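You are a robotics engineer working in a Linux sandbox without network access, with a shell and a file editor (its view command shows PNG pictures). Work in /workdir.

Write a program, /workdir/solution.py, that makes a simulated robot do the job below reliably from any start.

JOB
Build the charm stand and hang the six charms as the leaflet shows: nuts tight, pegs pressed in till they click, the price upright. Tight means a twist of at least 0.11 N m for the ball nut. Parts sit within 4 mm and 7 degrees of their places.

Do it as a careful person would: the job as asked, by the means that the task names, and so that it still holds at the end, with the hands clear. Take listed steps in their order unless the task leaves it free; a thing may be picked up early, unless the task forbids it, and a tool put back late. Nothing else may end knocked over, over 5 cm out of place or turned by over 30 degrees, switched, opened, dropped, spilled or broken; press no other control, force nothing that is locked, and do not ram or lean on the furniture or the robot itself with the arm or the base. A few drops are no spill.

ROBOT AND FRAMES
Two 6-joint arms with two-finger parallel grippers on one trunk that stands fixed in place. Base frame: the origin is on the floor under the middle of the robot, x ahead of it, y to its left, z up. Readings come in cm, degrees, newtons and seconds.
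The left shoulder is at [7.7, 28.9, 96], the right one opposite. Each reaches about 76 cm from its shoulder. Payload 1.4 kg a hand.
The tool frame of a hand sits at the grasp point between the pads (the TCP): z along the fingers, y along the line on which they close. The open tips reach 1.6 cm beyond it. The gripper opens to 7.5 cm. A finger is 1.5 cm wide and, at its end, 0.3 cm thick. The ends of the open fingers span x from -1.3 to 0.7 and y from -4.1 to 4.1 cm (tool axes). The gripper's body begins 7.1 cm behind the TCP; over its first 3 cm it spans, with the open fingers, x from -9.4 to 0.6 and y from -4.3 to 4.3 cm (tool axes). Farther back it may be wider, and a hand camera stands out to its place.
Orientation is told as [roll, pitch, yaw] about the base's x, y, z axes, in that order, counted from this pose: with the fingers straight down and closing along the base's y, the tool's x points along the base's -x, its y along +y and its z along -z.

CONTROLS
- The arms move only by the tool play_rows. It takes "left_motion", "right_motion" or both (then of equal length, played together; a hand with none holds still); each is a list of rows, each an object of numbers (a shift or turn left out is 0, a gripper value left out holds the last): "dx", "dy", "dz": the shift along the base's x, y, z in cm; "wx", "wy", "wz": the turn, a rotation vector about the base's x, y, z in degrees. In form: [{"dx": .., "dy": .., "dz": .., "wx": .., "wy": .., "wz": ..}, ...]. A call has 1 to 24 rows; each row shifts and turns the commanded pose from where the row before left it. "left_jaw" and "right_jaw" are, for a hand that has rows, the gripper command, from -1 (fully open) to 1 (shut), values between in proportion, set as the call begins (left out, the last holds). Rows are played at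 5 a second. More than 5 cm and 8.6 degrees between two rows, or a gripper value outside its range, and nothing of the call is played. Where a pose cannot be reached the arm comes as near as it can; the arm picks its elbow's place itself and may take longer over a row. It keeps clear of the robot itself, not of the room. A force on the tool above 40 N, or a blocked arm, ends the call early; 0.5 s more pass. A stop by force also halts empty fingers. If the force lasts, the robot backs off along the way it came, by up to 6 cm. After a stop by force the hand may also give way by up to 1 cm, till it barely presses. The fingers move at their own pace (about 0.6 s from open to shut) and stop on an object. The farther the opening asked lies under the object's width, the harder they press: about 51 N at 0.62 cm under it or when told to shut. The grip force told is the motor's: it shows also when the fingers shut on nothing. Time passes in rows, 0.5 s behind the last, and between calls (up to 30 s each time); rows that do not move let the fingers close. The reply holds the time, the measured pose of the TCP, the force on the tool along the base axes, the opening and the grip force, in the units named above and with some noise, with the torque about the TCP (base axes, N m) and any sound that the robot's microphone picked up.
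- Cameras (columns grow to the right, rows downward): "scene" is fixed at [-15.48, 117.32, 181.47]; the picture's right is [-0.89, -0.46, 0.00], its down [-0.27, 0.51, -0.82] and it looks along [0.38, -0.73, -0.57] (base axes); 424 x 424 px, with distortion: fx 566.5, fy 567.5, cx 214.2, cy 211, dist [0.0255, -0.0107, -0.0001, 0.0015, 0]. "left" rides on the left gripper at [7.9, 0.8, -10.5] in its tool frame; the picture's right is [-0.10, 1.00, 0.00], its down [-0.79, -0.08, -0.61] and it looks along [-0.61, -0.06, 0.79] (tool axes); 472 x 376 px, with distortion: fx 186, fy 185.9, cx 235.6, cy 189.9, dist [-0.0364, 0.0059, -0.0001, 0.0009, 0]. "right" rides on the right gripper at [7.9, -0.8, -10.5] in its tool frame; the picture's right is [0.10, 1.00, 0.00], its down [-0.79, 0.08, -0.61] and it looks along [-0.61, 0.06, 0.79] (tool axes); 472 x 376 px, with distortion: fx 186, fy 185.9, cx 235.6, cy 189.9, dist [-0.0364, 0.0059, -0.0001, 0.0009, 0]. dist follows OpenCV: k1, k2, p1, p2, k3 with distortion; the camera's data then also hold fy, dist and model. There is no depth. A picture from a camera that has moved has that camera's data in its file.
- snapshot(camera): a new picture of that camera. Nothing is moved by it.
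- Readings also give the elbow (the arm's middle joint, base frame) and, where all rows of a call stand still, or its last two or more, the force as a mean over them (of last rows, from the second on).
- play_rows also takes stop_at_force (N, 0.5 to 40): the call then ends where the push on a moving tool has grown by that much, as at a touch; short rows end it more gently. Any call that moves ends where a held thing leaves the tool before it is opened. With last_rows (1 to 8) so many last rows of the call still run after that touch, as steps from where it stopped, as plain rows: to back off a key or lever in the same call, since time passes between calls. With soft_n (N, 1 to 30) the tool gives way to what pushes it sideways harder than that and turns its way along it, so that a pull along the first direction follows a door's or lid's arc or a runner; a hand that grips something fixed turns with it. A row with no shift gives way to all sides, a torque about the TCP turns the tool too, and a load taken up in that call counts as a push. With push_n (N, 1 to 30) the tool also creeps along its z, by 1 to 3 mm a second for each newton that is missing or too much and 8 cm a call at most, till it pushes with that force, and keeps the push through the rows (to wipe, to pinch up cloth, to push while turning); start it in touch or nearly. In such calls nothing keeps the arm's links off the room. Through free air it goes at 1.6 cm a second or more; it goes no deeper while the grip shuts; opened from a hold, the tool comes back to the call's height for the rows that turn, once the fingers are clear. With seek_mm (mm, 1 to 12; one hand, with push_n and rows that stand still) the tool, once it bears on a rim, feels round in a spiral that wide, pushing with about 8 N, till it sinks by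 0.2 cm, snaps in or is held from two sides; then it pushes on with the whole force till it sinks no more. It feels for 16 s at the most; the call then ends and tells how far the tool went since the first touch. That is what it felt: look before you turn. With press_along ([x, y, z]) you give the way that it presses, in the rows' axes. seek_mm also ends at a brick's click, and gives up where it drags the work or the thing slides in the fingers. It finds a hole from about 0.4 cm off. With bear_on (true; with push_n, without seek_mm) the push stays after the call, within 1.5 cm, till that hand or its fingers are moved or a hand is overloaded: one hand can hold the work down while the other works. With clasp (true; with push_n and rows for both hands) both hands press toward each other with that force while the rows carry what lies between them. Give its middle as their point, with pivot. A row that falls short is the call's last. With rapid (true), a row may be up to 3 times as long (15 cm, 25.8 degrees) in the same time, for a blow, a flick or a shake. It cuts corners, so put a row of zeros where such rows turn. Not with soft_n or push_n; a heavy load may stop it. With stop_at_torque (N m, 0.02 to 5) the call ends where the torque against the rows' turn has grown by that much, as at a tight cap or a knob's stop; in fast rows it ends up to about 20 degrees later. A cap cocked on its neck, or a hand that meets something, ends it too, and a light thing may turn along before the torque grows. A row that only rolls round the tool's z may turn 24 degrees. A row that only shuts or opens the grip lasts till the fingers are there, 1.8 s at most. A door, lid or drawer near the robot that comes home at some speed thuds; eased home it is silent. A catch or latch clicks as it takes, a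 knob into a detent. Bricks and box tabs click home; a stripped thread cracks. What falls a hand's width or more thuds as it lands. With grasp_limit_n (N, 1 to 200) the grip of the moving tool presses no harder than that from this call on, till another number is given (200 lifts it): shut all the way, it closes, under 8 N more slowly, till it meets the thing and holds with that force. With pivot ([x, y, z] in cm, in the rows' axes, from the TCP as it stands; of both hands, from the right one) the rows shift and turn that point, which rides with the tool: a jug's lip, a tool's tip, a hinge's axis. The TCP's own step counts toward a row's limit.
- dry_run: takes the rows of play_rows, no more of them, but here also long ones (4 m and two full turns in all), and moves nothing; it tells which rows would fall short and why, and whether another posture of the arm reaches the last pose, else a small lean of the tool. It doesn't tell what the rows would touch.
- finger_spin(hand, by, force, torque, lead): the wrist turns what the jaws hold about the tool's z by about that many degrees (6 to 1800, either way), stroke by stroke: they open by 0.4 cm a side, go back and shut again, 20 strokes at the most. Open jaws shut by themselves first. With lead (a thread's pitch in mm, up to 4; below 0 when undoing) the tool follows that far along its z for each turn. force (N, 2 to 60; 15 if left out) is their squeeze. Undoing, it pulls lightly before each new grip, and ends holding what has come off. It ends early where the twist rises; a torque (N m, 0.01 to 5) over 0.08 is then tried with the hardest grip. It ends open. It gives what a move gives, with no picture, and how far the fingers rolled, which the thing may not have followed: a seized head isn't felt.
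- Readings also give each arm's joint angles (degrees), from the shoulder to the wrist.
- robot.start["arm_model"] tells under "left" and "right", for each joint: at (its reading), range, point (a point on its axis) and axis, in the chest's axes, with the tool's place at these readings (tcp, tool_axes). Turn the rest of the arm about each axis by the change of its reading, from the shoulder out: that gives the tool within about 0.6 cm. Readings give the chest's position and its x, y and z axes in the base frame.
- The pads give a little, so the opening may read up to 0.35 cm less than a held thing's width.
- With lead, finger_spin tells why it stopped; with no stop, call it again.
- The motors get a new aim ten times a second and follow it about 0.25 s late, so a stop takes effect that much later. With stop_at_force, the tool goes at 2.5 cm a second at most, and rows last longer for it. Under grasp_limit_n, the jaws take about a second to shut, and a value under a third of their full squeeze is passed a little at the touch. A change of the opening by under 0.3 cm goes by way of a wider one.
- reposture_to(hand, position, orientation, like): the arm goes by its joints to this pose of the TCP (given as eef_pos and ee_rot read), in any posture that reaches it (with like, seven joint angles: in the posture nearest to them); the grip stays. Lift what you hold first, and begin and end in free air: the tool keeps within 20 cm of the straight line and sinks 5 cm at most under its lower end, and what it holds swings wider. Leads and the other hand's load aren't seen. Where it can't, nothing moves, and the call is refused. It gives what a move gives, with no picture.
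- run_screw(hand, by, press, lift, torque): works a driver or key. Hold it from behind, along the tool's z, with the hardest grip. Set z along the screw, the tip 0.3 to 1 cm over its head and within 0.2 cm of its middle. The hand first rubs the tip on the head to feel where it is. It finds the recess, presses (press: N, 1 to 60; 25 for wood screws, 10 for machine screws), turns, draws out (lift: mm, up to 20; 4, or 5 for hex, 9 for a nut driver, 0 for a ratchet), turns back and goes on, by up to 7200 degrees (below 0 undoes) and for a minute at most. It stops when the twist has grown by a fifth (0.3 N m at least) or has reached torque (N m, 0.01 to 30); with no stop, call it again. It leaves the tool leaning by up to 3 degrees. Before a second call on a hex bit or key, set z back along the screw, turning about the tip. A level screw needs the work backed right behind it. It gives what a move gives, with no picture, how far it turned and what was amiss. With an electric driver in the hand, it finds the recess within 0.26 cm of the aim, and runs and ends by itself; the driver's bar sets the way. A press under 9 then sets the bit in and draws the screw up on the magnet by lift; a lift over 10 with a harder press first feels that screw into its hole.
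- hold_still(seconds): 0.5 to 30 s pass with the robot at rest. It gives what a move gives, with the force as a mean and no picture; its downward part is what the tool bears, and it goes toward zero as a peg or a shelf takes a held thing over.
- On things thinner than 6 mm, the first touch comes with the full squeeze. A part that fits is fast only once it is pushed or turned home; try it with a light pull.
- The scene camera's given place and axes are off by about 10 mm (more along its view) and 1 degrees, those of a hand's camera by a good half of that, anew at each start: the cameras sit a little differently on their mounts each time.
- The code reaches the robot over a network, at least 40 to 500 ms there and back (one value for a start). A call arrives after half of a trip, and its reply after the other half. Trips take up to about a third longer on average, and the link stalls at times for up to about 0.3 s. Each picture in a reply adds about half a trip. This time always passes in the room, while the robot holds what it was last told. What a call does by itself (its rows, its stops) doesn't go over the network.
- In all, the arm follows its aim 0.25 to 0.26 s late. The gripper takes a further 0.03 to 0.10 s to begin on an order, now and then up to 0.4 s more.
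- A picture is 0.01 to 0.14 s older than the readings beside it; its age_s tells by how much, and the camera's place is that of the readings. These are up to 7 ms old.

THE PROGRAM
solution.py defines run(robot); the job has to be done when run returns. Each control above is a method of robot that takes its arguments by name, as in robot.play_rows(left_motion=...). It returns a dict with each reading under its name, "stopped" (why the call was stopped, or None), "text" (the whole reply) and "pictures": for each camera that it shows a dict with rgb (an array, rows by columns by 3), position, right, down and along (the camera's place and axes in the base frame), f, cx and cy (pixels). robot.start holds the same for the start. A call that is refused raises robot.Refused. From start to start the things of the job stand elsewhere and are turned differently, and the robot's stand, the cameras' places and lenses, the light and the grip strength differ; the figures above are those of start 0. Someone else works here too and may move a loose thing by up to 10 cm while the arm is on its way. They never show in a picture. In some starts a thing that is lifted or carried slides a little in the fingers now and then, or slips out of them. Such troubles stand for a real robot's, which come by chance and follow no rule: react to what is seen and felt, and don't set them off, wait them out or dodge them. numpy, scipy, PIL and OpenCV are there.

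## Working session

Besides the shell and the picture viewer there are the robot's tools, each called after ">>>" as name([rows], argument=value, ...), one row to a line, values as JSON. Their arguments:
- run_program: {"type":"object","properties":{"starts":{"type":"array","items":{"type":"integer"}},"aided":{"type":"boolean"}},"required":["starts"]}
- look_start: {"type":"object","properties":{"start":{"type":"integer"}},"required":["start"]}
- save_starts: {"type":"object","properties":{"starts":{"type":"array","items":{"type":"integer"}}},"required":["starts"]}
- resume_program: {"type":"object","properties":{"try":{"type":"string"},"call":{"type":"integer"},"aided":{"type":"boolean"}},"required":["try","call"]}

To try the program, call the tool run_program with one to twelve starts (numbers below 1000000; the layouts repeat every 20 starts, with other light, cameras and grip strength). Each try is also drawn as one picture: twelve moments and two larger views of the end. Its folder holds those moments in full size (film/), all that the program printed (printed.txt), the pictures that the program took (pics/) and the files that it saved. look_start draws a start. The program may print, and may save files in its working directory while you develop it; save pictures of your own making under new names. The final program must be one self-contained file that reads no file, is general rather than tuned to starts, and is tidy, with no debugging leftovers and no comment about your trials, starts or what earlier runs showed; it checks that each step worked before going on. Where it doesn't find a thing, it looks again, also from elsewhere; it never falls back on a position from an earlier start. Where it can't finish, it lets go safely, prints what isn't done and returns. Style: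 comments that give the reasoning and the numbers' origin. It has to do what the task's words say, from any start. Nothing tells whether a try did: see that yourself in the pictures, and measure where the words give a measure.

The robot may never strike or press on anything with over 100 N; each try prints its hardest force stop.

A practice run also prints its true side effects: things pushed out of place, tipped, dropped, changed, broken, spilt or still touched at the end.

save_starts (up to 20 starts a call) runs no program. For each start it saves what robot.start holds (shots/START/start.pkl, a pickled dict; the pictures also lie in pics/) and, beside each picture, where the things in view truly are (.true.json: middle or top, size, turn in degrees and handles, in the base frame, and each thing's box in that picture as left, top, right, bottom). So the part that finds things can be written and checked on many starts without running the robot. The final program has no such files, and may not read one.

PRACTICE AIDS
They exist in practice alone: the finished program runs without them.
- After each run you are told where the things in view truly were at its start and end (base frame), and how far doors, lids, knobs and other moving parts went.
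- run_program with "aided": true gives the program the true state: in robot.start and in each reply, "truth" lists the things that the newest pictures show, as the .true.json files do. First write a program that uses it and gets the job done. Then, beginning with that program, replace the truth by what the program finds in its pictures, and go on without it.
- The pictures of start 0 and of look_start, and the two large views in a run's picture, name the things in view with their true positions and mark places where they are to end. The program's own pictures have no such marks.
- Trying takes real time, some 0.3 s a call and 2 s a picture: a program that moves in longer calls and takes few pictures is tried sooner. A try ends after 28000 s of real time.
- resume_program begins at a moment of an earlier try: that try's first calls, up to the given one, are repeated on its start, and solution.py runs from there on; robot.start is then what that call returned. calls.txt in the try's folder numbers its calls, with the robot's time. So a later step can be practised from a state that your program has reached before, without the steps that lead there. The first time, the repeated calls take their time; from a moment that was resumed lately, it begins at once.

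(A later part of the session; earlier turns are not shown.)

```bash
                    proof[name] = 0
            if "charm rack" in self.things:
                self.sort_charms(pic)
            if i > 2 and min(proof.values()) > 1:
                break
        log("survey", i, proof)  #D
        missing = [name for name in LOOSE if name not in self.things]
        if missing:
            raise Failed("not found: " + ", ".join(missing))
        # The leaflet leans back from 6 cm or more behind the plinth's middle.
        self.fixed.append((bare_box((0, -17, 0), (3, 17, 25)), self["plinth"].pose @ pose(6.5 * X, rot(15 * Y))))
        self.spots = apply(self["rail"].pose, np.outer(np.arange(-14, 15, 4), Y))
E
python3 - <<'E'
def sub(p,a,b,c=1):
    s=open(p).read(); assert a in s,(p,a); open(p,'w').write(s.replace(a,b,c))
p='/workdir/src/40_vision.py'
sub(p,'''    def read(self, hand, q, width):
        """Takes new readings. The unexplained part of the error fades as the arm moves on."""
        joints, tool_frame = self.joints[hand], self.tools[hand]
''','''    def state(self):
        return self.cov.copy(), [dict(vars(frame)) for frame in self.frames]

    def restore(self, state):
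        self.cov = state[0].copy()
        for frame, fields in zip(self.frames, state[1]):
            vars(frame).update(fields)

    def fade(self, frame, home, keep):
        """Keeps only that share of how a frame differs from its home pose."""
        frame.local = between(home, frame.local, keep)
        self.cov[frame.rows] *= keep
        self.cov[:, frame.rows] *= keep

    def read(self, hand, q, width):
        """Takes new readings. The unexplained part of the error fades as the arm moves on."""
        joints, tool_frame = self.joints[hand], self.tools[hand]
''')
sub(p,'''        tool_frame.local = between(np.eye(4), tool_frame.local, keep)
        self.cov[tool_frame.rows] *= keep
        self.cov[:, tool_frame.rows] *= keep
''','''        self.fade(tool_frame, np.eye(4), keep)
''')
E
cat > src/70_handling.py <<'E'
# ---------------------------------------------------------------- taking and passing parts

# The posts are a loose fit. Each is apt to lean sideways, lean back and rise by about this much.
WOBBLE = np.array([[0, 0, 0, 1.2, 0, 0], [0, 0, 0, 0, 2.0, 0], [0, 0, 0.15, 0, 0, 0]])
SEATED = np.array([0.03, 0.03, 0.05, 0.4, 0.4, 0.7])  # how exactly a part lies in its seat


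class Handling(Looking):
    """Picks parts up and passes them from hand to hand."""

    def __init__(self, robot):
        super().__init__(robot)
        self.homes = {}  # the parts that are on the stand, and the poses that they should have there
        self.held = {}   # each hand's width round its part

    def holder(self, name):
        return next((hand for hand in HANDS if self[name].parent is self.tools[hand]), None)

    def jostle(self, thing, by):
        """Allows for a thing's having been pushed by about that much, with all that it stands on."""
        root = self.root(thing)
        if root.name in LOOSE:
            self.doubt(root, ON_TABLE * by)
        if root.name == "plinth" and thing is not root:
            self.sway(min(by / 0.45, 0.9))

    def sway(self, share):
        """Renews that share of the doubt about how the posts stand. Each takes its end of the rail along."""
        frame = [self[name] for name in self.homes if kind_of(name) in ("post", "rail")]
        for part in frame:
            self.fade(part, self.homes[part.name], math.sqrt(1 - share ** 2))
            self.doubt(part, SEATED * share)
        for post in [part for part in frame if part.name != "rail"]:
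            for wobble in WOBBLE * share:
                mode = np.zeros(len(self.cov))
                mode[post.rows] = wobble
                if "rail" in self.homes:
                    top = (carry(pose(-POST * Z)) @ wobble)[:3]
                    turn = np.degrees(np.cross(np.sign(post.local[1, 3]) * Y, top)) / (2 * POST_Y)
                    mode[self["rail"].rows] = [*top / 2, *turn + wobble[4] / 2 * Y]
                self.cov += np.outer(mode, mode)

    def settle(self, hand, T, within, tries=3, point=(0, 0, 0)):
        """Goes to T, and again while the tool's point comes to rest too far off."""
        for _ in range(tries):
            self.move(hand, T)
            if norm(apply(self.tools[hand].pose, point) - apply(T, point)) < within:
                return

    def clasp(self, name, hand, grip):
        """Shuts the fingers on a part, which then rides on this hand."""
        self.jaws(hand, 0, grasp_limit_n=200)
        log("  clasp", name, hand, self.width[hand], "of", grip.width)  #D
        self.jostle(self[name], 0.2)
        if not grip.width - 0.5 < self.width[hand] < grip.width + 0.5 or self.width[hand] < 0.12:
            raise Failed("the fingers missed it")
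        self.held[hand] = self.width[hand]
        # The pads have squared the part and brought it to their middle.
        G = inv(self[name].pose) @ self.tools[hand].pose
        axis = grip.pose[:3, 1]
        G = turned(G, np.degrees(np.cross(G[:3, 1], axis)), G[:3, 3])
        G = shifted(G, axis * (axis @ (grip.pose[:3, 3] - G[:3, 3])))
        self.put(name, self.tools[hand], inv(G), np.zeros(6))
        self.loosen(name, 1)

    def loosen(self, name, by):
        """Allows for a held part's having slid or swivelled between the pads."""
        thing = self[name]
        A = carry(inv(thing.local)) * IN_FINGERS * by
        self.cov[thing.rows, thing.rows] += A @ A.T

    def reach_in(self, name, hand, grip, approach):
        """Brings the open hand round a part, by way of a look from the shift approach."""
        def target():
            return self[name].pose @ grip.pose

        def check():
            before = target()
            self.look(hand)
            if gap(before, target())[0] > 1.5:
                raise Failed("it has been moved")

        self.travel(hand, shifted(target(), approach), grip.width + GAP)
        check()
        self.move(hand, shifted(target(), 0.5 * approach))
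        check()
        self.settle(hand, target(), 0.3)
        log("  at grip", (inv(target()) @ self.tools[hand].pose)[:3, 3], rotvec(inv(target()) @ self.tools[hand].pose))  #D

    def pick(self, name, hold):
        hand, grip = hold.hand, hold.grip._replace(pose=hold.turn @ hold.grip.pose)
        self.reach_in(name, hand, grip, hold.approach)
        self.clasp(name, hand, grip)
        self.move(hand, shifted(self.tools[hand].pose, LIFT))
        self.look(hand)

    def hand_over(self, name, grip, place):
        giver = self.holder(name)
        taker = OTHER[giver]
        self.travel(giver, place @ inv(self[name].local))
        self.reach_in(name, taker, grip, -APPROACH * (place @ grip.pose)[:3, 2])
        self.clasp(name, taker, grip)
        self.jaws(giver, self.width[giver] + GAP)
        self.move(giver, self.tools[giver].pose @ pose(-APPROACH * Z))
        self.look(taker)
        self.park(giver)

    def set_down(self, name, hold, place):
        hand = hold.hand

        def above(height):
            return shifted(place @ hold.turn, height * Z) @ inv(self[name].local)

        self.travel(hand, above(2.0))
        self.look(hand)
        self.settle(hand, above(0.5), 0.2)
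        self.move(hand, above(-0.2), pace=0.4, free=False)
        self.ease(hand)
        self.jaws(hand, self.width[hand] + GAP)
        self.put(name, None, flat(*self[name].pose[:2, 3], 0), [0.3, 0.3, 0, 0, 0, 0])
        self.move(hand, shifted(self.tools[hand].pose, hold.approach))
        self.look(hand)
        self.park(hand)
E
python3 - <<'E'
def sub(p,a,b,c=1):
    s=open(p).read(); assert a in s,(p,a); open(p,'w').write(s.replace(a,b,c))
p='/workdir/src/75_fitting.py'
s=open(p).read()
a=s.index('    def fetch('); b=s.index('    def relabel(')
s=s[:a]+'''    def end_holds(self, name, seat, lift=0.0, **limits):
        """The holds in which the part can be brought to within lift of its seat."""
        out = self.outward(seat)
        return self.holds(name, shifted(self.goal(seat), lift * out), (seat.depth + 1.5 - lift) * out, **limits)

    def fetch(self, name, seat, **limits):
        """Gets the part into a hand that can fit it, and returns that hold."""
        ends = self.end_holds(name, seat, **limits)
        for _ in range(6):
            hand = self.holder(name)
            if hand:
                grip = Grip(inv(self[name].local), self.width[hand], 0)
                fitting = self.end_holds(name, seat, **{**limits, "grips": [grip], "hands": [hand]})
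                if fitting:
                    self.relabel(name, inv(fitting[0].turn))
                    return fitting[0]
                starts = [Hold(0, hand, grip, np.eye(4), None)]
            else:
                starts = self.holds(name, self[name].pose, LIFT)
            start, change, place = self.chain_of(name, starts, ends)
            log("PLAN", name, start.hand, start.grip.pose[:3, 3], start.grip.pose[:3, 2], place is not None and place[:3, 3])  #D
            if not hand:
                self.pick(name, start)
            elif isinstance(change, Hold):
                self.set_down(name, change, place)
            else:
                self.hand_over(name, change, place)
        raise Failed("no grip for its place")

'''+s[b:]
a=s.index('    def glance('); b=s.index('    def guesses(')
s=s[:a]+s[b:]
a=s.index('    def enter('); b=s.index('def post_seat(')
s=s[:a]+'''    def hover(self, name, seat):
        """Brings the part to its opening, and the other hand's camera to where it sees that best."""
        hand = self.holder(name)
        self.travel(hand, self.tool_for(name, seat, 1.8))
        self.look(hand)
        self.watch(OTHER[hand], self[name], self[seat.base], seat.tips)
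        self.look(OTHER[hand])

    def peck(self, name, seat, error):
        """Lowers the tips past their mouths. Returns which went in; unless all did, it rises again."""
        out = self.outward(seat)
        self.dip(name, seat, ((self.offsets(name, seat) - error) @ out).max() + 0.5)
        self.jostle(self[seat.base], 0.05)
        self.loosen(name, 0.2)
        self.glance()
        offsets = self.offsets(name, seat)
        sunk = (offsets - error) @ out < -0.3
        if not sunk.all():
            self.dip(name, seat, -HOVER)
        return sunk, offsets

    def enter(self, name, seat, probe):
        """Probes with the part until it goes into its opening, and returns the error of the estimate.

        Each miss rules out the errors with which it would have gone in, and tells the rim's height."""
        hand, out = self.holder(name), self.outward(seat)

        def apart(a, b):
            return np.linalg.norm(np.cross(a - b, out), axis=-1).max(-1)

        self.move(hand, self.tool_for(name, seat, HOVER + 0.1))
        self.glance()
        errors = self.guesses(name, seat)
        odds, near = np.ones(len(errors)), np.exp(-0.5 * (apart(errors[:, None], errors) / CATCH) ** 2)
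        for attempt in range(20):
            best = near[(near @ odds).argmax()] * odds
            error = np.tensordot(best / best.sum(), errors, 1)
            self.line_up(name, seat, HOVER, error)
            log("  lined", self.offsets(name, seat).ravel(), self.uncertainty(self[name], self[seat.base], seat.tips[0])[:3])  #D
            landing = self.landing(name, seat, error)[1] + error
            sunk, offsets = probe(name, seat, error)
            log("PECK", name, attempt, sunk, error.ravel(), offsets.ravel(), truth(name.split()[0])[:2])  #D
            if sunk.all():
                return error.mean(0)
            caught = np.exp(-0.5 * (np.linalg.norm(np.cross(landing - errors, out), axis=-1) / CATCH) ** 2)
            odds *= np.where(sunk, caught + 0.05, 1 - 0.8 * caught).prod(1)
            odds *= np.exp(-0.5 * (((offsets - errors) @ out)[:, ~sunk].min(1) / (0.06 * (1 + attempt))) ** 2) + 0.01
        raise Failed("it doesn't go in")

    def let_go(self, name, seat, hold, slack=GAP, short=0.0):
        """Leaves the part that far short of its seat, and draws the hand away."""
        hand = hold.hand
        self.ease(hand)
        self.jaws(hand, self.width[hand] + slack)
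        self.homes[name] = seat.local
        self.put(name, self[seat.base], shifted(seat.local, short * seat.out), SEATED + np.r_[np.abs(seat.out) * 0.3, 0, 0, 0])
        self.jostle(self[name], 0.3)
        self.move(hand, shifted(self.tools[hand].pose, hold.approach))
        self.glance()
        log("PLACED", name, (inv(seat.local) @ self[name].local)[:3, 3], rotvec(inv(seat.local) @ self[name].local), truth(name.split()[0])[:2], truth("plinth"))  #D

    def install(self, name, seat):
        """Stands a part in its holes, with a light push at the end."""
        hold = self.fetch(name, seat)
        hand, out = hold.hand, self.outward(seat)
        self.hover(name, seat)
        error = self.enter(name, seat, self.peck)
        self.move(hand, self.tool_for(name, seat, -seat.depth, error), pace=0.5, free=False)
        self.push({hand: (-3 * out, apply(self[name].pose, seat.tips).mean(0))})
        self.let_go(name, seat, hold)


'''+s[b:]
a=s.index('def nut_seat(')
s=s[:a]+'''def nut_seat(side):
    stud = (0, side * POST_Y, STUD)
    return Seat("rail", pose((0, side * POST_Y, RAIL_HEIGHT)), Z, STUD - RAIL_HEIGHT, [0 * Z], [("rail", stud)])


def price_seat():
    return Seat("plinth", pose((SLOT_X, 0, PLINTH_TOP - SLOT_DEPTH)), Z, SLOT_DEPTH, [3 * Y, -3 * Y],
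                [("plinth", (SLOT_X, y, PLINTH_TOP)) for y in (3, -3)])


def peg_seat(i):
    hole = (-0.9, peg_y(i), PEG_Z)
    return Seat("rail", pose(hole), -X, PIN, [PIN * X], [("rail", hole)])


def charm_seat(i):
    """The ring round the middle of its peg; its mouth is the peg's head."""
    return Seat("rail", pose((-0.9 - HANG, peg_y(i), PEG_Z)), -X, -PEG_END - HANG, [0 * X],
                [("rail", (-0.9 + PEG_END, peg_y(i), PEG_Z))])


def header_seat():
    return Seat("rail", pose(RAIL_HEIGHT * Z), Z, DOWEL, [(0, y, -DOWEL) for y in (DOWEL_Y, -DOWEL_Y)],
                [("rail", (0, y, RAIL_HEIGHT)) for y in (DOWEL_Y, -DOWEL_Y)])
'''
s=s.replace("HOVER = 0.5\n","HOVER = 0.5\nHANG = 1.8   # how far from the rail the leaflet shows the charms\n")
open(p,'w').write(s)
E
cat > src/80_nuts.py <<'E'
# ---------------------------------------------------------------- the nuts
# The studs are too far off for the fingers to point down at them, so finger_spin is of no use.
# The hand lies nearly level instead and swings round the stud like a spanner.

NUT_MIDDLE, NUT_WIDTH = 1.1 * Z, 2.6
PITCH, THREAD = 0.1, 0.62  # an M6 thread, and how far the nut goes on it
TIGHT = 0.16               # N m, safely over the 0.11 that is asked for


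class Nuts(Fitting):
    """Starts the nuts on their studs and screws them down."""

    def catch_thread(self, name, seat, error):
        """Dips the nut onto the stud. If the thread has caught, the post follows a light pull."""
        self.dip(name, seat, (self.offsets(name, seat) - error)[0, 2] + 0.6)
        self.jostle(self["rail"], 0.1)
        self.loosen(name, 0.2)
        self.glance()
        low, before = self.offsets(name, seat), self[name].pose[2, 3]
        self.dip(name, seat, -0.7)
        self.jostle(self["rail"], 0.4)
        self.glance()
        rise = self[name].pose[2, 3] - before
        log("  pulled", low.ravel(), self.offsets(name, seat).ravel(), rise, truth("post"))  #D
        return (self.offsets(name, seat) - low)[:, 2] < rise / 2, low

    def start_nut(self, name, seat):
        hold = self.fetch(name, seat, lift=THREAD)
        self.hover(name, seat)
        self.enter(name, seat, self.catch_thread)
        self.dip(name, seat, 0.8)
        self.let_go(name, seat, hold, short=THREAD)

    def spanner(self, name, yaw):
        return tool(apply(self[name].pose, NUT_MIDDLE), yaw, 83) @ pose((-0.05, 0, -0.3))

    def sweep(self, name):
        """The hand and the two headings of the widest swing round a nut, up to 90 degrees."""
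        others, best = self.obstacles(HANDS), (0, None, [])
        for hand in HANDS:
            run = []
            for yaw in range(-150, 131, 5):
                q = self.aim_at(hand, self.spanner(name, yaw))
                run = run + [yaw] if leeway(q) > 12 and others.room(self.arm(hand, q, OPEN)[:3], 2) > 1.5 else []
                best = max(best, (len(run), hand, run), key=lambda found: found[0])
        count, hand, run = best
        if count < 5:
            raise Failed("out of reach")
        spare = max(run[-1] - run[0] - 90, 0) / 2
        return hand, run[-1] - spare, run[0] + spare

    def swing(self, hand, name, yaws, height, **options):
        """Takes the hand round the nut through these headings, at that height over its grip."""
        way = self.straight(hand, [shifted(self.spanner(name, yaw), height * Z) for yaw in yaws])
        return self.play({hand: self.lead(hand, way, 4.0)[0]}, 1, **options)

    def tighten(self, name):
        """Turns the nut clockwise until, twice running, the twist stops the hand early in its stroke."""
        hand, first, last = self.sweep(name)
        nut, home = self[name], self.homes[name]
        self.travel(hand, shifted(self.spanner(name, first), 2.5 * Z), NUT_WIDTH + GAP)
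        total, stops, misses = 0.0, 0, 0
        while stops < 2:
            self.look(hand)
            self.settle(hand, self.spanner(name, first), 0.25, 2)
            # So light a grip slips before the thread can strip. It grows if the nut should be down by now.
            self.jaws(hand, 0, grasp_limit_n=15 + float(np.clip(total / 360 - THREAD / PITCH, 0, 3)) * 5)
            turn, stopped = 0.0, False
            if abs(self.width[hand] - NUT_WIDTH) < 0.5:
                before = self.tools[hand].pose
                stopped = self.swing(hand, name, np.linspace(first, last, 10)[1:], 0, stop_at_torque=TIGHT)
                turn = -rotvec(self.tools[hand].pose @ inv(before))[2]
            else:
                misses += 1
            log("STROKE", name, round(total), turn, stopped, self.width[hand], self.robot.last[hand + "_moment"], nut.local[2, 3] - home[2, 3], truth("nut"), truth("plinth"))  #D
            total += turn
            nut.local = shifted(home, max(nut.local[2, 3] - home[2, 3] - PITCH * turn / 360, 0) * Z)
            stops = stops + 1 if stopped and (stops == 0 or turn < 40) and nut.local[2, 3] - home[2, 3] < 0.2 else 0
            self.ease(hand)
            self.jaws(hand, NUT_WIDTH + GAP, grasp_limit_n=200)
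            self.jostle(nut, 0.25)
            self.doubt(nut, [0, 0, 0.02, 0, 0, 0])
            self.swing(hand, name, np.linspace(first - turn, first if stops < 2 else first - turn, 10), 1.0)
            if misses > 5 or total > 720 + 720 * THREAD / PITCH:
                raise Failed("it doesn't get tight")
        self.move(hand, shifted(self.tools[hand].pose, 2.5 * Z))
        self.put(name, self["rail"], home, SEATED * [1, 1, 1, 0, 0, 0])
E
cat > src/85_pegs.py <<'E'
# ---------------------------------------------------------------- the pegs
# A peg clicks at 10 to 15 N, but the stand slides at 1.3 N. So the other hand lays its shut
# fingers over the rail's rear edge and presses back and down by as much as the peg is pushed.

PUSHES = (14, 18, 23, 28)


def peg_dislike(hand, poses):
    """A peg is held with the fingers as nearly along it as can be, and the hand tilted to its own side."""
    return 3 * (1 - poses[..., 0, 2]) + 2 * np.abs(poses[..., 2, 1] + 0.8 * SIDE[hand])


class Pegs(Nuts):
    """Presses the pegs in."""

    def hook(self, name, seat, hand, T):
        """The cost, pose and point of touch of the hand that backs the rail, while hand has the peg home at T."""
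        other, rail = OTHER[hand], self["rail"]
        presser = []
        for shift in (0 * X, (PIN + 1.5) * self.outward(seat)):
            presser += self.arm(hand, self.aim_at(hand, shifted(T, shift)), 3.4) + [(self[name].shape, shifted(self.goal(seat), shift))]
        presser, beam = Obstacles(presser), Obstacles([(rail.shape, rail.pose)])
        things = Obstacles(self.fixed + [(t.shape, t.pose) for t in self.things.values() if t not in (rail, self[name])])
        found = []
        for aside, yaw, lean, roll in itertools.product(range(-1, 7), range(20, 71, 10), range(40, 71, 5), (-30, 0, 30)):
            edge = np.array([0.9, seat.local[1, 3] + SIDE[other] * aside, RAIL_HEIGHT])
            G = tool(edge, -SIDE[other] * yaw, lean, SIDE[other] * roll) @ pose((-0.7, 0, 0.3))
            spare = leeway(self.aim_at(other, rail.pose @ G))
            if spare > 6:
                # A touch beside the peg turns the stand, and fingers that cross the edge steeply hold best.
                slope = math.degrees(math.atan2(-G[2, 2], G[0, 2]))
                found.append((0.7 * abs(aside) + 0.1 * abs(slope - 55) + 0.01 * abs(roll) + strain(spare), G, edge))
        for cost, G, edge in sorted(found, key=lambda f: f[0]):
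            bodies = self.arm(other, self.aim_at(other, rail.pose @ G), 0)
            if presser.room(bodies, 2) > 1.3 and things.room(bodies) > 0.6 and beam.room(bodies[:3]) > 0.9:
                return cost, G, edge
        return np.inf, None, None

    def peg_plan(self, seat):
        """The peg and the hand for which that hand and the one that backs the rail are most at ease."""
        spare = [name for name in self.things if kind_of(name) == "peg" and name != "peg rack" and name not in self.homes]
        plans = []
        for hand in HANDS:
            name = max(spare, key=lambda name: (self.holder(name) is not None, SIDE[hand] * self[name].pose[1, 3]))
            starts = [Hold(0, hand, grip, None, None) for grip in self.grips(name)]
            if not self.holder(name):
                starts = self.holds(name, self[name].pose, LIFT, hands=[hand])
            pair = cheapest(starts, self.end_holds(name, seat, hands=[hand], dislike=peg_dislike))
            if pair:
                T = self.goal(seat) @ pair[1].turn @ pair[1].grip.pose
                plans.append((pair[0].cost + pair[1].cost + self.hook(name, seat, hand, T)[0], name, hand))
        log("  peg plans", plans)  #D
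        return min(plans, default=(np.inf, None, None))

    def press_peg(self, seat):
        cost, name, hand = self.peg_plan(seat)
        if not np.isfinite(cost):
            raise NoWay("out of reach")
        hold = self.fetch(name, seat, hands=[hand], dislike=peg_dislike)
        hand, other, rail = hold.hand, OTHER[hold.hand], self["rail"]
        _, G, edge = self.hook(name, seat, hand, self.tool_for(name, seat, -PIN))
        if G is None:
            raise Failed("no room to back the rail")

        def press(force):
            out = self.outward(seat)
            self.push({hand: (-force * out, apply(self[name].pose, PIN * X)),
                       other: (force * (out - Z), apply(rail.pose, edge))}, postures)
            self.jostle(rail, 0.2)
            self.loosen(name, 0.3)

        def unhook():
            self.ease(hand, other)
            self.move(other, shifted(self.tools[other].pose, 2.2 * Z))

        def probe(name, seat, error):
            """At half the force that makes it click, the pin is a third of the way in."""
            self.move(hand, self.tool_for(name, seat, -0.6, error[0]), pace=0.4, free=False)
            self.jostle(rail, 0.3)
            self.glance()
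            self.settle(other, rail.pose @ G, 0.2, 2)
            postures.update(self.q)
            press(7)
            self.glance()
            offsets = self.offsets(name, seat)
            sunk = ((offsets - error) @ self.outward(seat) < -0.3) | ("snap" in self.sounds)
            if not sunk.all():
                unhook()
                self.move(hand, shifted(self.tools[hand].pose, 1.2 * self.outward(seat)), pace=0.5)
                self.jostle(rail, 0.4)
                self.glance()
            return sunk, offsets

        self.travel(hand, self.tool_for(name, seat, 2.0))
        self.look(hand)
        self.travel(other, shifted(rail.pose @ G, 2.2 * Z), 0.01)
        self.look(other)
        self.sounds, postures = "", {}
        self.enter(name, seat, probe)
        for force in PUSHES:
            if "snap" not in self.sounds:
                press(force)
                log("  pressed", force, self.sounds)  #D
        unhook()
        if "snap" not in self.sounds:
            raise Failed("it doesn't click")
        self.let_go(name, seat, hold)
        self.put(name, rail, seat.local, SEATED * 0.5)
E
cat > src/90_job.py <<'E'
# ---------------------------------------------------------------- the job

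DROP = RING - 0.24 - 0.4  # a ring of 0.24 cm wire sinks by this much onto a peg of 0.4 cm radius


class Job(Pegs):
    """The leaflet's steps."""

    def hang(self, name, seat):
        """Threads the ring over the peg's head, which leaves 4 mm all round, and lowers it on the shaft."""
        hold = self.fetch(name, seat, slack=1.2)
        hand = hold.hand
        self.hover(name, seat)
        for height in (0.7, -1.3):
            self.settle(hand, self.tool_for(name, seat, height), 0.15)
            self.jostle(self["rail"], 0.1)
            self.loosen(name, 0.3)
            self.glance()
            log("  ring", self.offsets(name, seat).ravel())  #D
        self.settle(hand, self.tool_for(name, seat, -seat.depth), 0.2)
        self.jostle(self["rail"], 0.1)
        self.loosen(name, 0.3)
        self.glance()
        offset = (inv(self.goal(seat)) @ self[name].pose)[:3, 3]
        log("  ring", offset)  #D
        if abs(offset[0]) > 0.8 or norm(offset[1:]) > 0.7:
            raise Failed("the ring isn't round the peg")
        seat = seat._replace(local=shifted(seat.local, -DROP * Z))
        self.settle(hand, shifted(self.goal(seat), 0.1 * Z) @ inv(self[name].local), 0.15, 2)
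        self.let_go(name, seat, hold, slack=1.2)

    def crown(self, seat):
        """The lower finger is under the header, so that is let go with its dowels half in."""
        hold = self.fetch("header", seat, lift=1.0, slack=0.4)
        hand = hold.hand
        self.hover("header", seat)
        error = self.enter("header", seat, self.peck)
        self.move(hand, self.tool_for("header", seat, -0.95, error), pace=0.4, free=False)
        self.let_go("header", seat, hold, slack=0.9, short=0.2)

    def recover(self):
        """Gets both hands clear after a step has gone wrong, and looks round."""
        for hand in HANDS:
            self.ease(hand)
            for thing in self.load(hand):
                if self.width[hand] < self.held[hand] - 0.4:
                    self.forget(thing.name)
            T = self.tools[hand].pose
            if not self.load(hand):
                self.jaws(hand, max(self.opening[hand], self.width[hand] + GAP))
            try:
                self.move(hand, shifted(T, 2 * Z - 2 * T[:3, 2]))
            except Failed:
                pass
        for thing in list(self.things.values()):
            self.jostle(thing, 0.2)
        for hand in HANDS:
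            self.look(hand)
            self.park(hand)
            self.look(hand)

    def attempt(self, step, *args):
        for tries in range(3, -1, -1):
            try:
                return step(*args)
            except Failed as why:
                log("FAILED", step.__name__, args[:1], why, traceback.format_exc()[-500:])  #D
                if not tries:
                    raise
                self.recover()

    def steps(self):
        """Each step's name, method and arguments, in the leaflet's order."""
        yield "left post", self.install, "post 0", post_seat(1)
        yield "right post", self.install, "post 1", post_seat(-1)
        yield "rail", self.install, "rail", rail_seat("post 0", "post 1")
        nuts = sorted(("nut 0", "nut 1"), key=lambda name: -self[name].pose[1, 3])
        for name, side in zip(nuts, (1, -1)):
            yield name + " started", self.start_nut, name, nut_seat(side)
            yield name + " tight", self.tighten, name
        yield "price", self.install, "price", price_seat()
        for i in range(6):
            yield f"peg {i + 1}", self.press_peg, peg_seat(i)
        for i, name in enumerate(CHARMS):
            yield name, self.hang, name, charm_seat(i)
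        yield "header", self.crown, header_seat()
E
python3 - <<'E'
def sub(p,a,b,c=1):
    s=open(p).read(); assert a in s,(p,a); open(p,'w').write(s.replace(a,b,c))
p='/workdir/src/60_grips.py'
sub(p,"np.maximum(1 - spare / 25, 0) ** 2 * 3 +","strain(spare) +")
sub(p,"def cheapest(",'''def strain(spare):
    """The cost of a posture that is that near to the end of a joint's range."""
    return np.maximum(1 - spare / 25, 0) ** 2 * 3


def cheapest(''')
p='/workdir/dev/devlog.py'
sub(p,"if l and not l.startswith(('clock','left','right','chest'))]","if l and not l.startswith(('clock','left','right','chest','stops so far'))]")
open(p,'a').write('''
def job(robot,cls,ck=None,first=None,last=None,skip=(),ahead=None):
    """Runs the steps with checkpoints; goes on after a failed step where it can."""
    import built
    K=begin(robot,cls,ck)
    if not ck: K.survey(); save(K,'survey')
    if ahead: ahead(K)
    on=first is None
    for what,step,*args in K.steps():
        on=on or what==first
        if not on or what.startswith(tuple(skip)): continue
        t=time.time(); log('STEP',what)
        try: K.attempt(step,*args); log('DONE',what,round(time.time()-t),'s'); save(K,what.replace(' ','_'))
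        except (built.Failed,KeyError) as e:
            log('GAVE UP',what,repr(e))
            if what in ('left post','right post','rail') or any(K.load(h) for h in built.HANDS): break
        if what==last: break
    for h in built.HANDS: soft(K.park,h)
    K.glance(); K.robot.snapshot(camera='scene')
    for t in L.truth or []: log('END',t['name'],t['centre'],t['yaw'],t['tilt'])
    return K
''')
E
cat > dev/t2.py <<'E'
"""Planner over layouts: t2.py STARTS (env ONLY=prefixes)"""
from fake import *
z=np.zeros(6)
def plan(K,n,seat,**lim):
    B=K.end_holds(n,seat,**lim); A=K.holds(n,K[n].pose,LIFT); goal=K.goal(seat)
    s=f'picks L{sum(h.hand=="left" for h in A):3d} R{sum(h.hand=="right" for h in A):3d} places L{sum(h.hand=="left" for h in B):3d} R{sum(h.hand=="right" for h in B):3d} '
    try:
        a,taken,place=K.chain_of(n,A,B); s+=f'{a.hand} c{a.cost:.1f} w{a.grip.width} {describe(K[n].pose@a.turn@a.grip.pose)}'
        if taken is None: b=cheapest([a],B)[1]; s+=f' -> c{b.cost:.1f} {describe(goal@b.turn@b.grip.pose)}'
        elif isinstance(taken,Hold): s+=f' RELAY {place[:2,3]}'
        else: s+=f' at {a.grip.pose[:3,3].round(1)} HAND w{taken.width} {taken.pose[:3,3].round(1)} {describe(goal@taken.pose)} '+('DOUBLE' if not any(b.hand!=a.hand for b in B) else '')
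    except Failed as e: s+='FAILED'
    return s
for st in map(int,sys.argv[1:]):
    K=world(Job,st); P=K['plinth']; K.spots=apply(K['rail'].pose,np.outer(np.arange(-14,15,4),Y))
    if st==5: P.local=P.local@pose(R=rot([0,0,180]))
    K.fixed.append((bare_box((0,-17,0),(3,17,25)),P.pose@pose(6.5*X,rot(15*Y))))
    if st==4: del K.fixed[1]
    for what,step,*args in K.steps():
        t=time.time(); do=not os.environ.get('ONLY') or what.startswith(tuple(os.environ['ONLY'].split(','))); f=step.__name__; s=''
        n,seat=('header',args[0]) if f=='crown' else (f'peg {int(what[-1])-1}',args[0]) if f=='press_peg' else (args[0],args[-1])
        if f=='tighten':
            if do: s=str(soft(K.sweep,n))
        else:
            if do and f=='press_peg': L.quiet=True; c,m,h=K.peg_plan(seat); L.quiet=False; s=f'{c:.1f} {m} {h}'; n=m or n
            elif do: s=plan(K,n,seat,**{'start_nut':dict(lift=THREAD),'hang':dict(slack=1.2),'crown':dict(lift=1.,slack=.4)}.get(f,{}))
            K.put(n,K[seat.base],shifted(seat.local,-DROP*Z*(f=='hang')),z); K.homes[n]=seat.local
        if do: print(f'{st:2d} {what:14s}',s,f'{time.time()-t:.0f}s',flush=True)
E
cd dev; python3 t2.py 2 > /tmp/a & sleep 2; python3 t2.py 0 > /tmp/b; wait; cat /tmp/a /tmp/b
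```

```text
 2 left post      picks L 32 R  0 places L 38 R 28 left c0.2 w1.8 y-0 l60 r0 -> c0.2 y0 l60 r0 0s
 2 right post     picks L 32 R  0 places L  0 R 50 left c1.0 w1.8 y-0 l80 r0 at [-0.8  0.  11.8] HAND w1.8 [ 0.7 -0.   5.8] y180 l70 r0  1s
 2 rail           picks L 14 R 23 places L 34 R 36 right c1.7 w1.8 y-89 l0 r-180 at [0.  3.4 2.2] HAND w2.4 [0.  0.4 1.2] y-0 l90 r90  0s
 2 nut 0 started  picks L 18 R  6 places L 12 R 12 left c1.6 w2.6 y-76 l50 r-0 -> c0.6 y-15 l50 r-0 0s
 2 nut 0 tight    ('left', 22.5, -67.5) 0s
 2 nut 1 started  picks L 18 R 16 places L 10 R 18 right c1.6 w2.6 y3 l50 r0 -> c0.6 y0 l50 r0 0s
 2 nut 1 tight    ('right', 62.5, -27.5) 0s
 2 price          picks L 65 R  0 places L  3 R  3 left c0.7 w6.0 y-0 l50 r0 -> c0.7 y0 l50 r0 0s
 2 peg 1          6.3 peg 0 left 1s
 2 peg 2          4.8 peg 5 right 1s
 2 peg 3          5.0 peg 4 right 1s
 2 peg 4          5.4 peg 1 left 1s
 2 peg 5          6.1 peg 2 left 1s
 2 peg 6          7.5 peg 3 right 0s
 2 star           picks L  0 R 12 places L 12 R 10 right c0.3 w2.8 y0 l60 r0 -> c0.7 y0 l60 r0 0s
 2 flower         picks L  0 R 14 places L 12 R 10 right c0.3 w2.8 y-0 l50 r0 -> c0.6 y-0 l50 r0 0s
 2 cloud          picks L  0 R  6 places L 10 R 12 right c0.3 w2.8 y0 l40 r0 -> c0.4 y0 l40 r0 0s
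 2 butterfly      picks L  0 R 12 places L 10 R 14 right c0.3 w2.8 y0 l40 r0 -> c0.4 y0 l40 r0 0s
 2 tree           picks L  0 R 14 places L 10 R 14 right c0.3 w2.8 y0 l40 r0 -> c0.4 y0 l40 r0 0s
 2 house          picks L  0 R  8 places L  6 R 10 right c0.3 w2.8 y0 l50 r0 -> c0.6 y0 l50 r0 0s
 2 header         picks L 17 R  0 places L 26 R 30 left c2.8 w1.0 y-90 l20 r0 at [ 0.  -4.3  3.6] HAND w4.57 [-0.7  1.5  2.5] y-0 l70 r-90  0s
 0 left post      picks L 32 R  0 places L 46 R 26 left c0.2 w1.8 y1 l60 r0 -> c0.2 y1 l60 r0 0s
 0 right post     picks L 32 R  0 places L  0 R 46 left c1.0 w1.8 y1 l80 r-0 at [-0.8  0.  11.8] HAND w1.8 [ 0.7 -0.   5.8] y-179 l70 r0  1s
 0 rail           picks L 23 R 12 places L 26 R 36 left c1.7 w1.8 y-91 l0 r0 at [ 0.  -3.4  2.2] HAND w2.4 [-0.1 -0.3  1.2] y-19 l90 r-90  0s
 0 nut 1 started  picks L 14 R  0 places L 12 R 12 left c1.6 w2.6 y-75 l50 r0 -> c0.7 y-14 l50 r-0 0s
 0 nut 1 tight    ('left', 25.0, -65.0) 0s
 0 nut 0 started  picks L 18 R  2 places L  0 R 12 right c1.6 w2.6 y45 l50 r0 -> c0.6 y1 l50 r0 0s
 0 nut 0 tight    ('right', 62.5, -27.5) 0s
 0 price          picks L 58 R  3 places L  0 R  2 right c2.4 w6.0 y1 l60 r0 at [-0.4  0.   3.6] HAND w0.5 [ 0.  -0.4  3.3] y91 l150 r-180 DOUBLE 0s
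 0 peg 1          7.8 peg 0 left 1s
 0 peg 2          7.0 peg 1 left 0s
 0 peg 3          7.7 peg 5 right 0s
 0 peg 4          7.9 peg 4 right 0s
 0 peg 5          11.0 peg 3 right 0s
 0 peg 6          inf peg 2 right 0s
 0 star           picks L  0 R 10 places L 10 R 10 right c0.3 w2.8 y-5 l60 r-0 -> c1.0 y1 l60 r0 0s
 0 flower         picks L  0 R 14 places L 12 R 12 right c0.3 w2.8 y-5 l60 r-0 -> c0.7 y1 l60 r0 0s
 0 cloud          picks L  0 R  4 places L 10 R 10 right c0.3 w2.8 y-5 l50 r0 -> c0.6 y1 l50 r0 0s
 0 butterfly      picks L  0 R 10 places L  8 R 12 right c0.3 w2.8 y-5 l50 r0 -> c0.5 y1 l50 r0 0s
 0 tree           picks L  0 R 14 places L  2 R 12 right c0.3 w2.8 y-5 l40 r-0 -> c0.4 y1 l40 r0 0s
 0 house          picks L  0 R  6 places L  0 R 12 right c0.3 w2.8 y-5 l50 r0 -> c0.6 y1 l50 r0 0s
 0 header         picks L 24 R  0 places L 20 R 32 left c2.1 w1.0 y-89 l20 r180 at [0.  4.6 3.7] HAND w4.57 [-0.7  0.   2.5] y1 l70 r90  0s
```

```bash
cd /workdir && ls && ls src dev && wc -l src/*.py
```

```text
dev
pics
runs
shots
solution.py
src
start0
v
dev:
__pycache__
arm0.py
build.py
built.py
bundle.pkl
bundle.py
devlog.py
fake.py
fr.py
geo.py
k0.py
meas.py
mont.py
off.py
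ov.py
t1.py
t2.py
t3.py
t4.py
t5.py
t6.py
t7.py
t8.py
t9.py
zoom.py

src:
10_geometry.py
20_shapes.py
30_parts.py
40_vision.py
45_finding.py
50_arms.py
55_routes.py
60_grips.py
65_looking.py
70_handling.py
75_fitting.py
80_nuts.py
85_pegs.py
90_job.py
   158 src/10_geometry.py
   142 src/20_shapes.py
   140 src/30_parts.py
   493 src/40_vision.py
    81 src/45_finding.py
   223 src/50_arms.py
   138 src/55_routes.py
   178 src/60_grips.py
   137 src/65_looking.py
   123 src/70_handling.py
   221 src/75_fitting.py
    87 src/80_nuts.py
   108 src/85_pegs.py
    86 src/90_job.py
  2315 total
```

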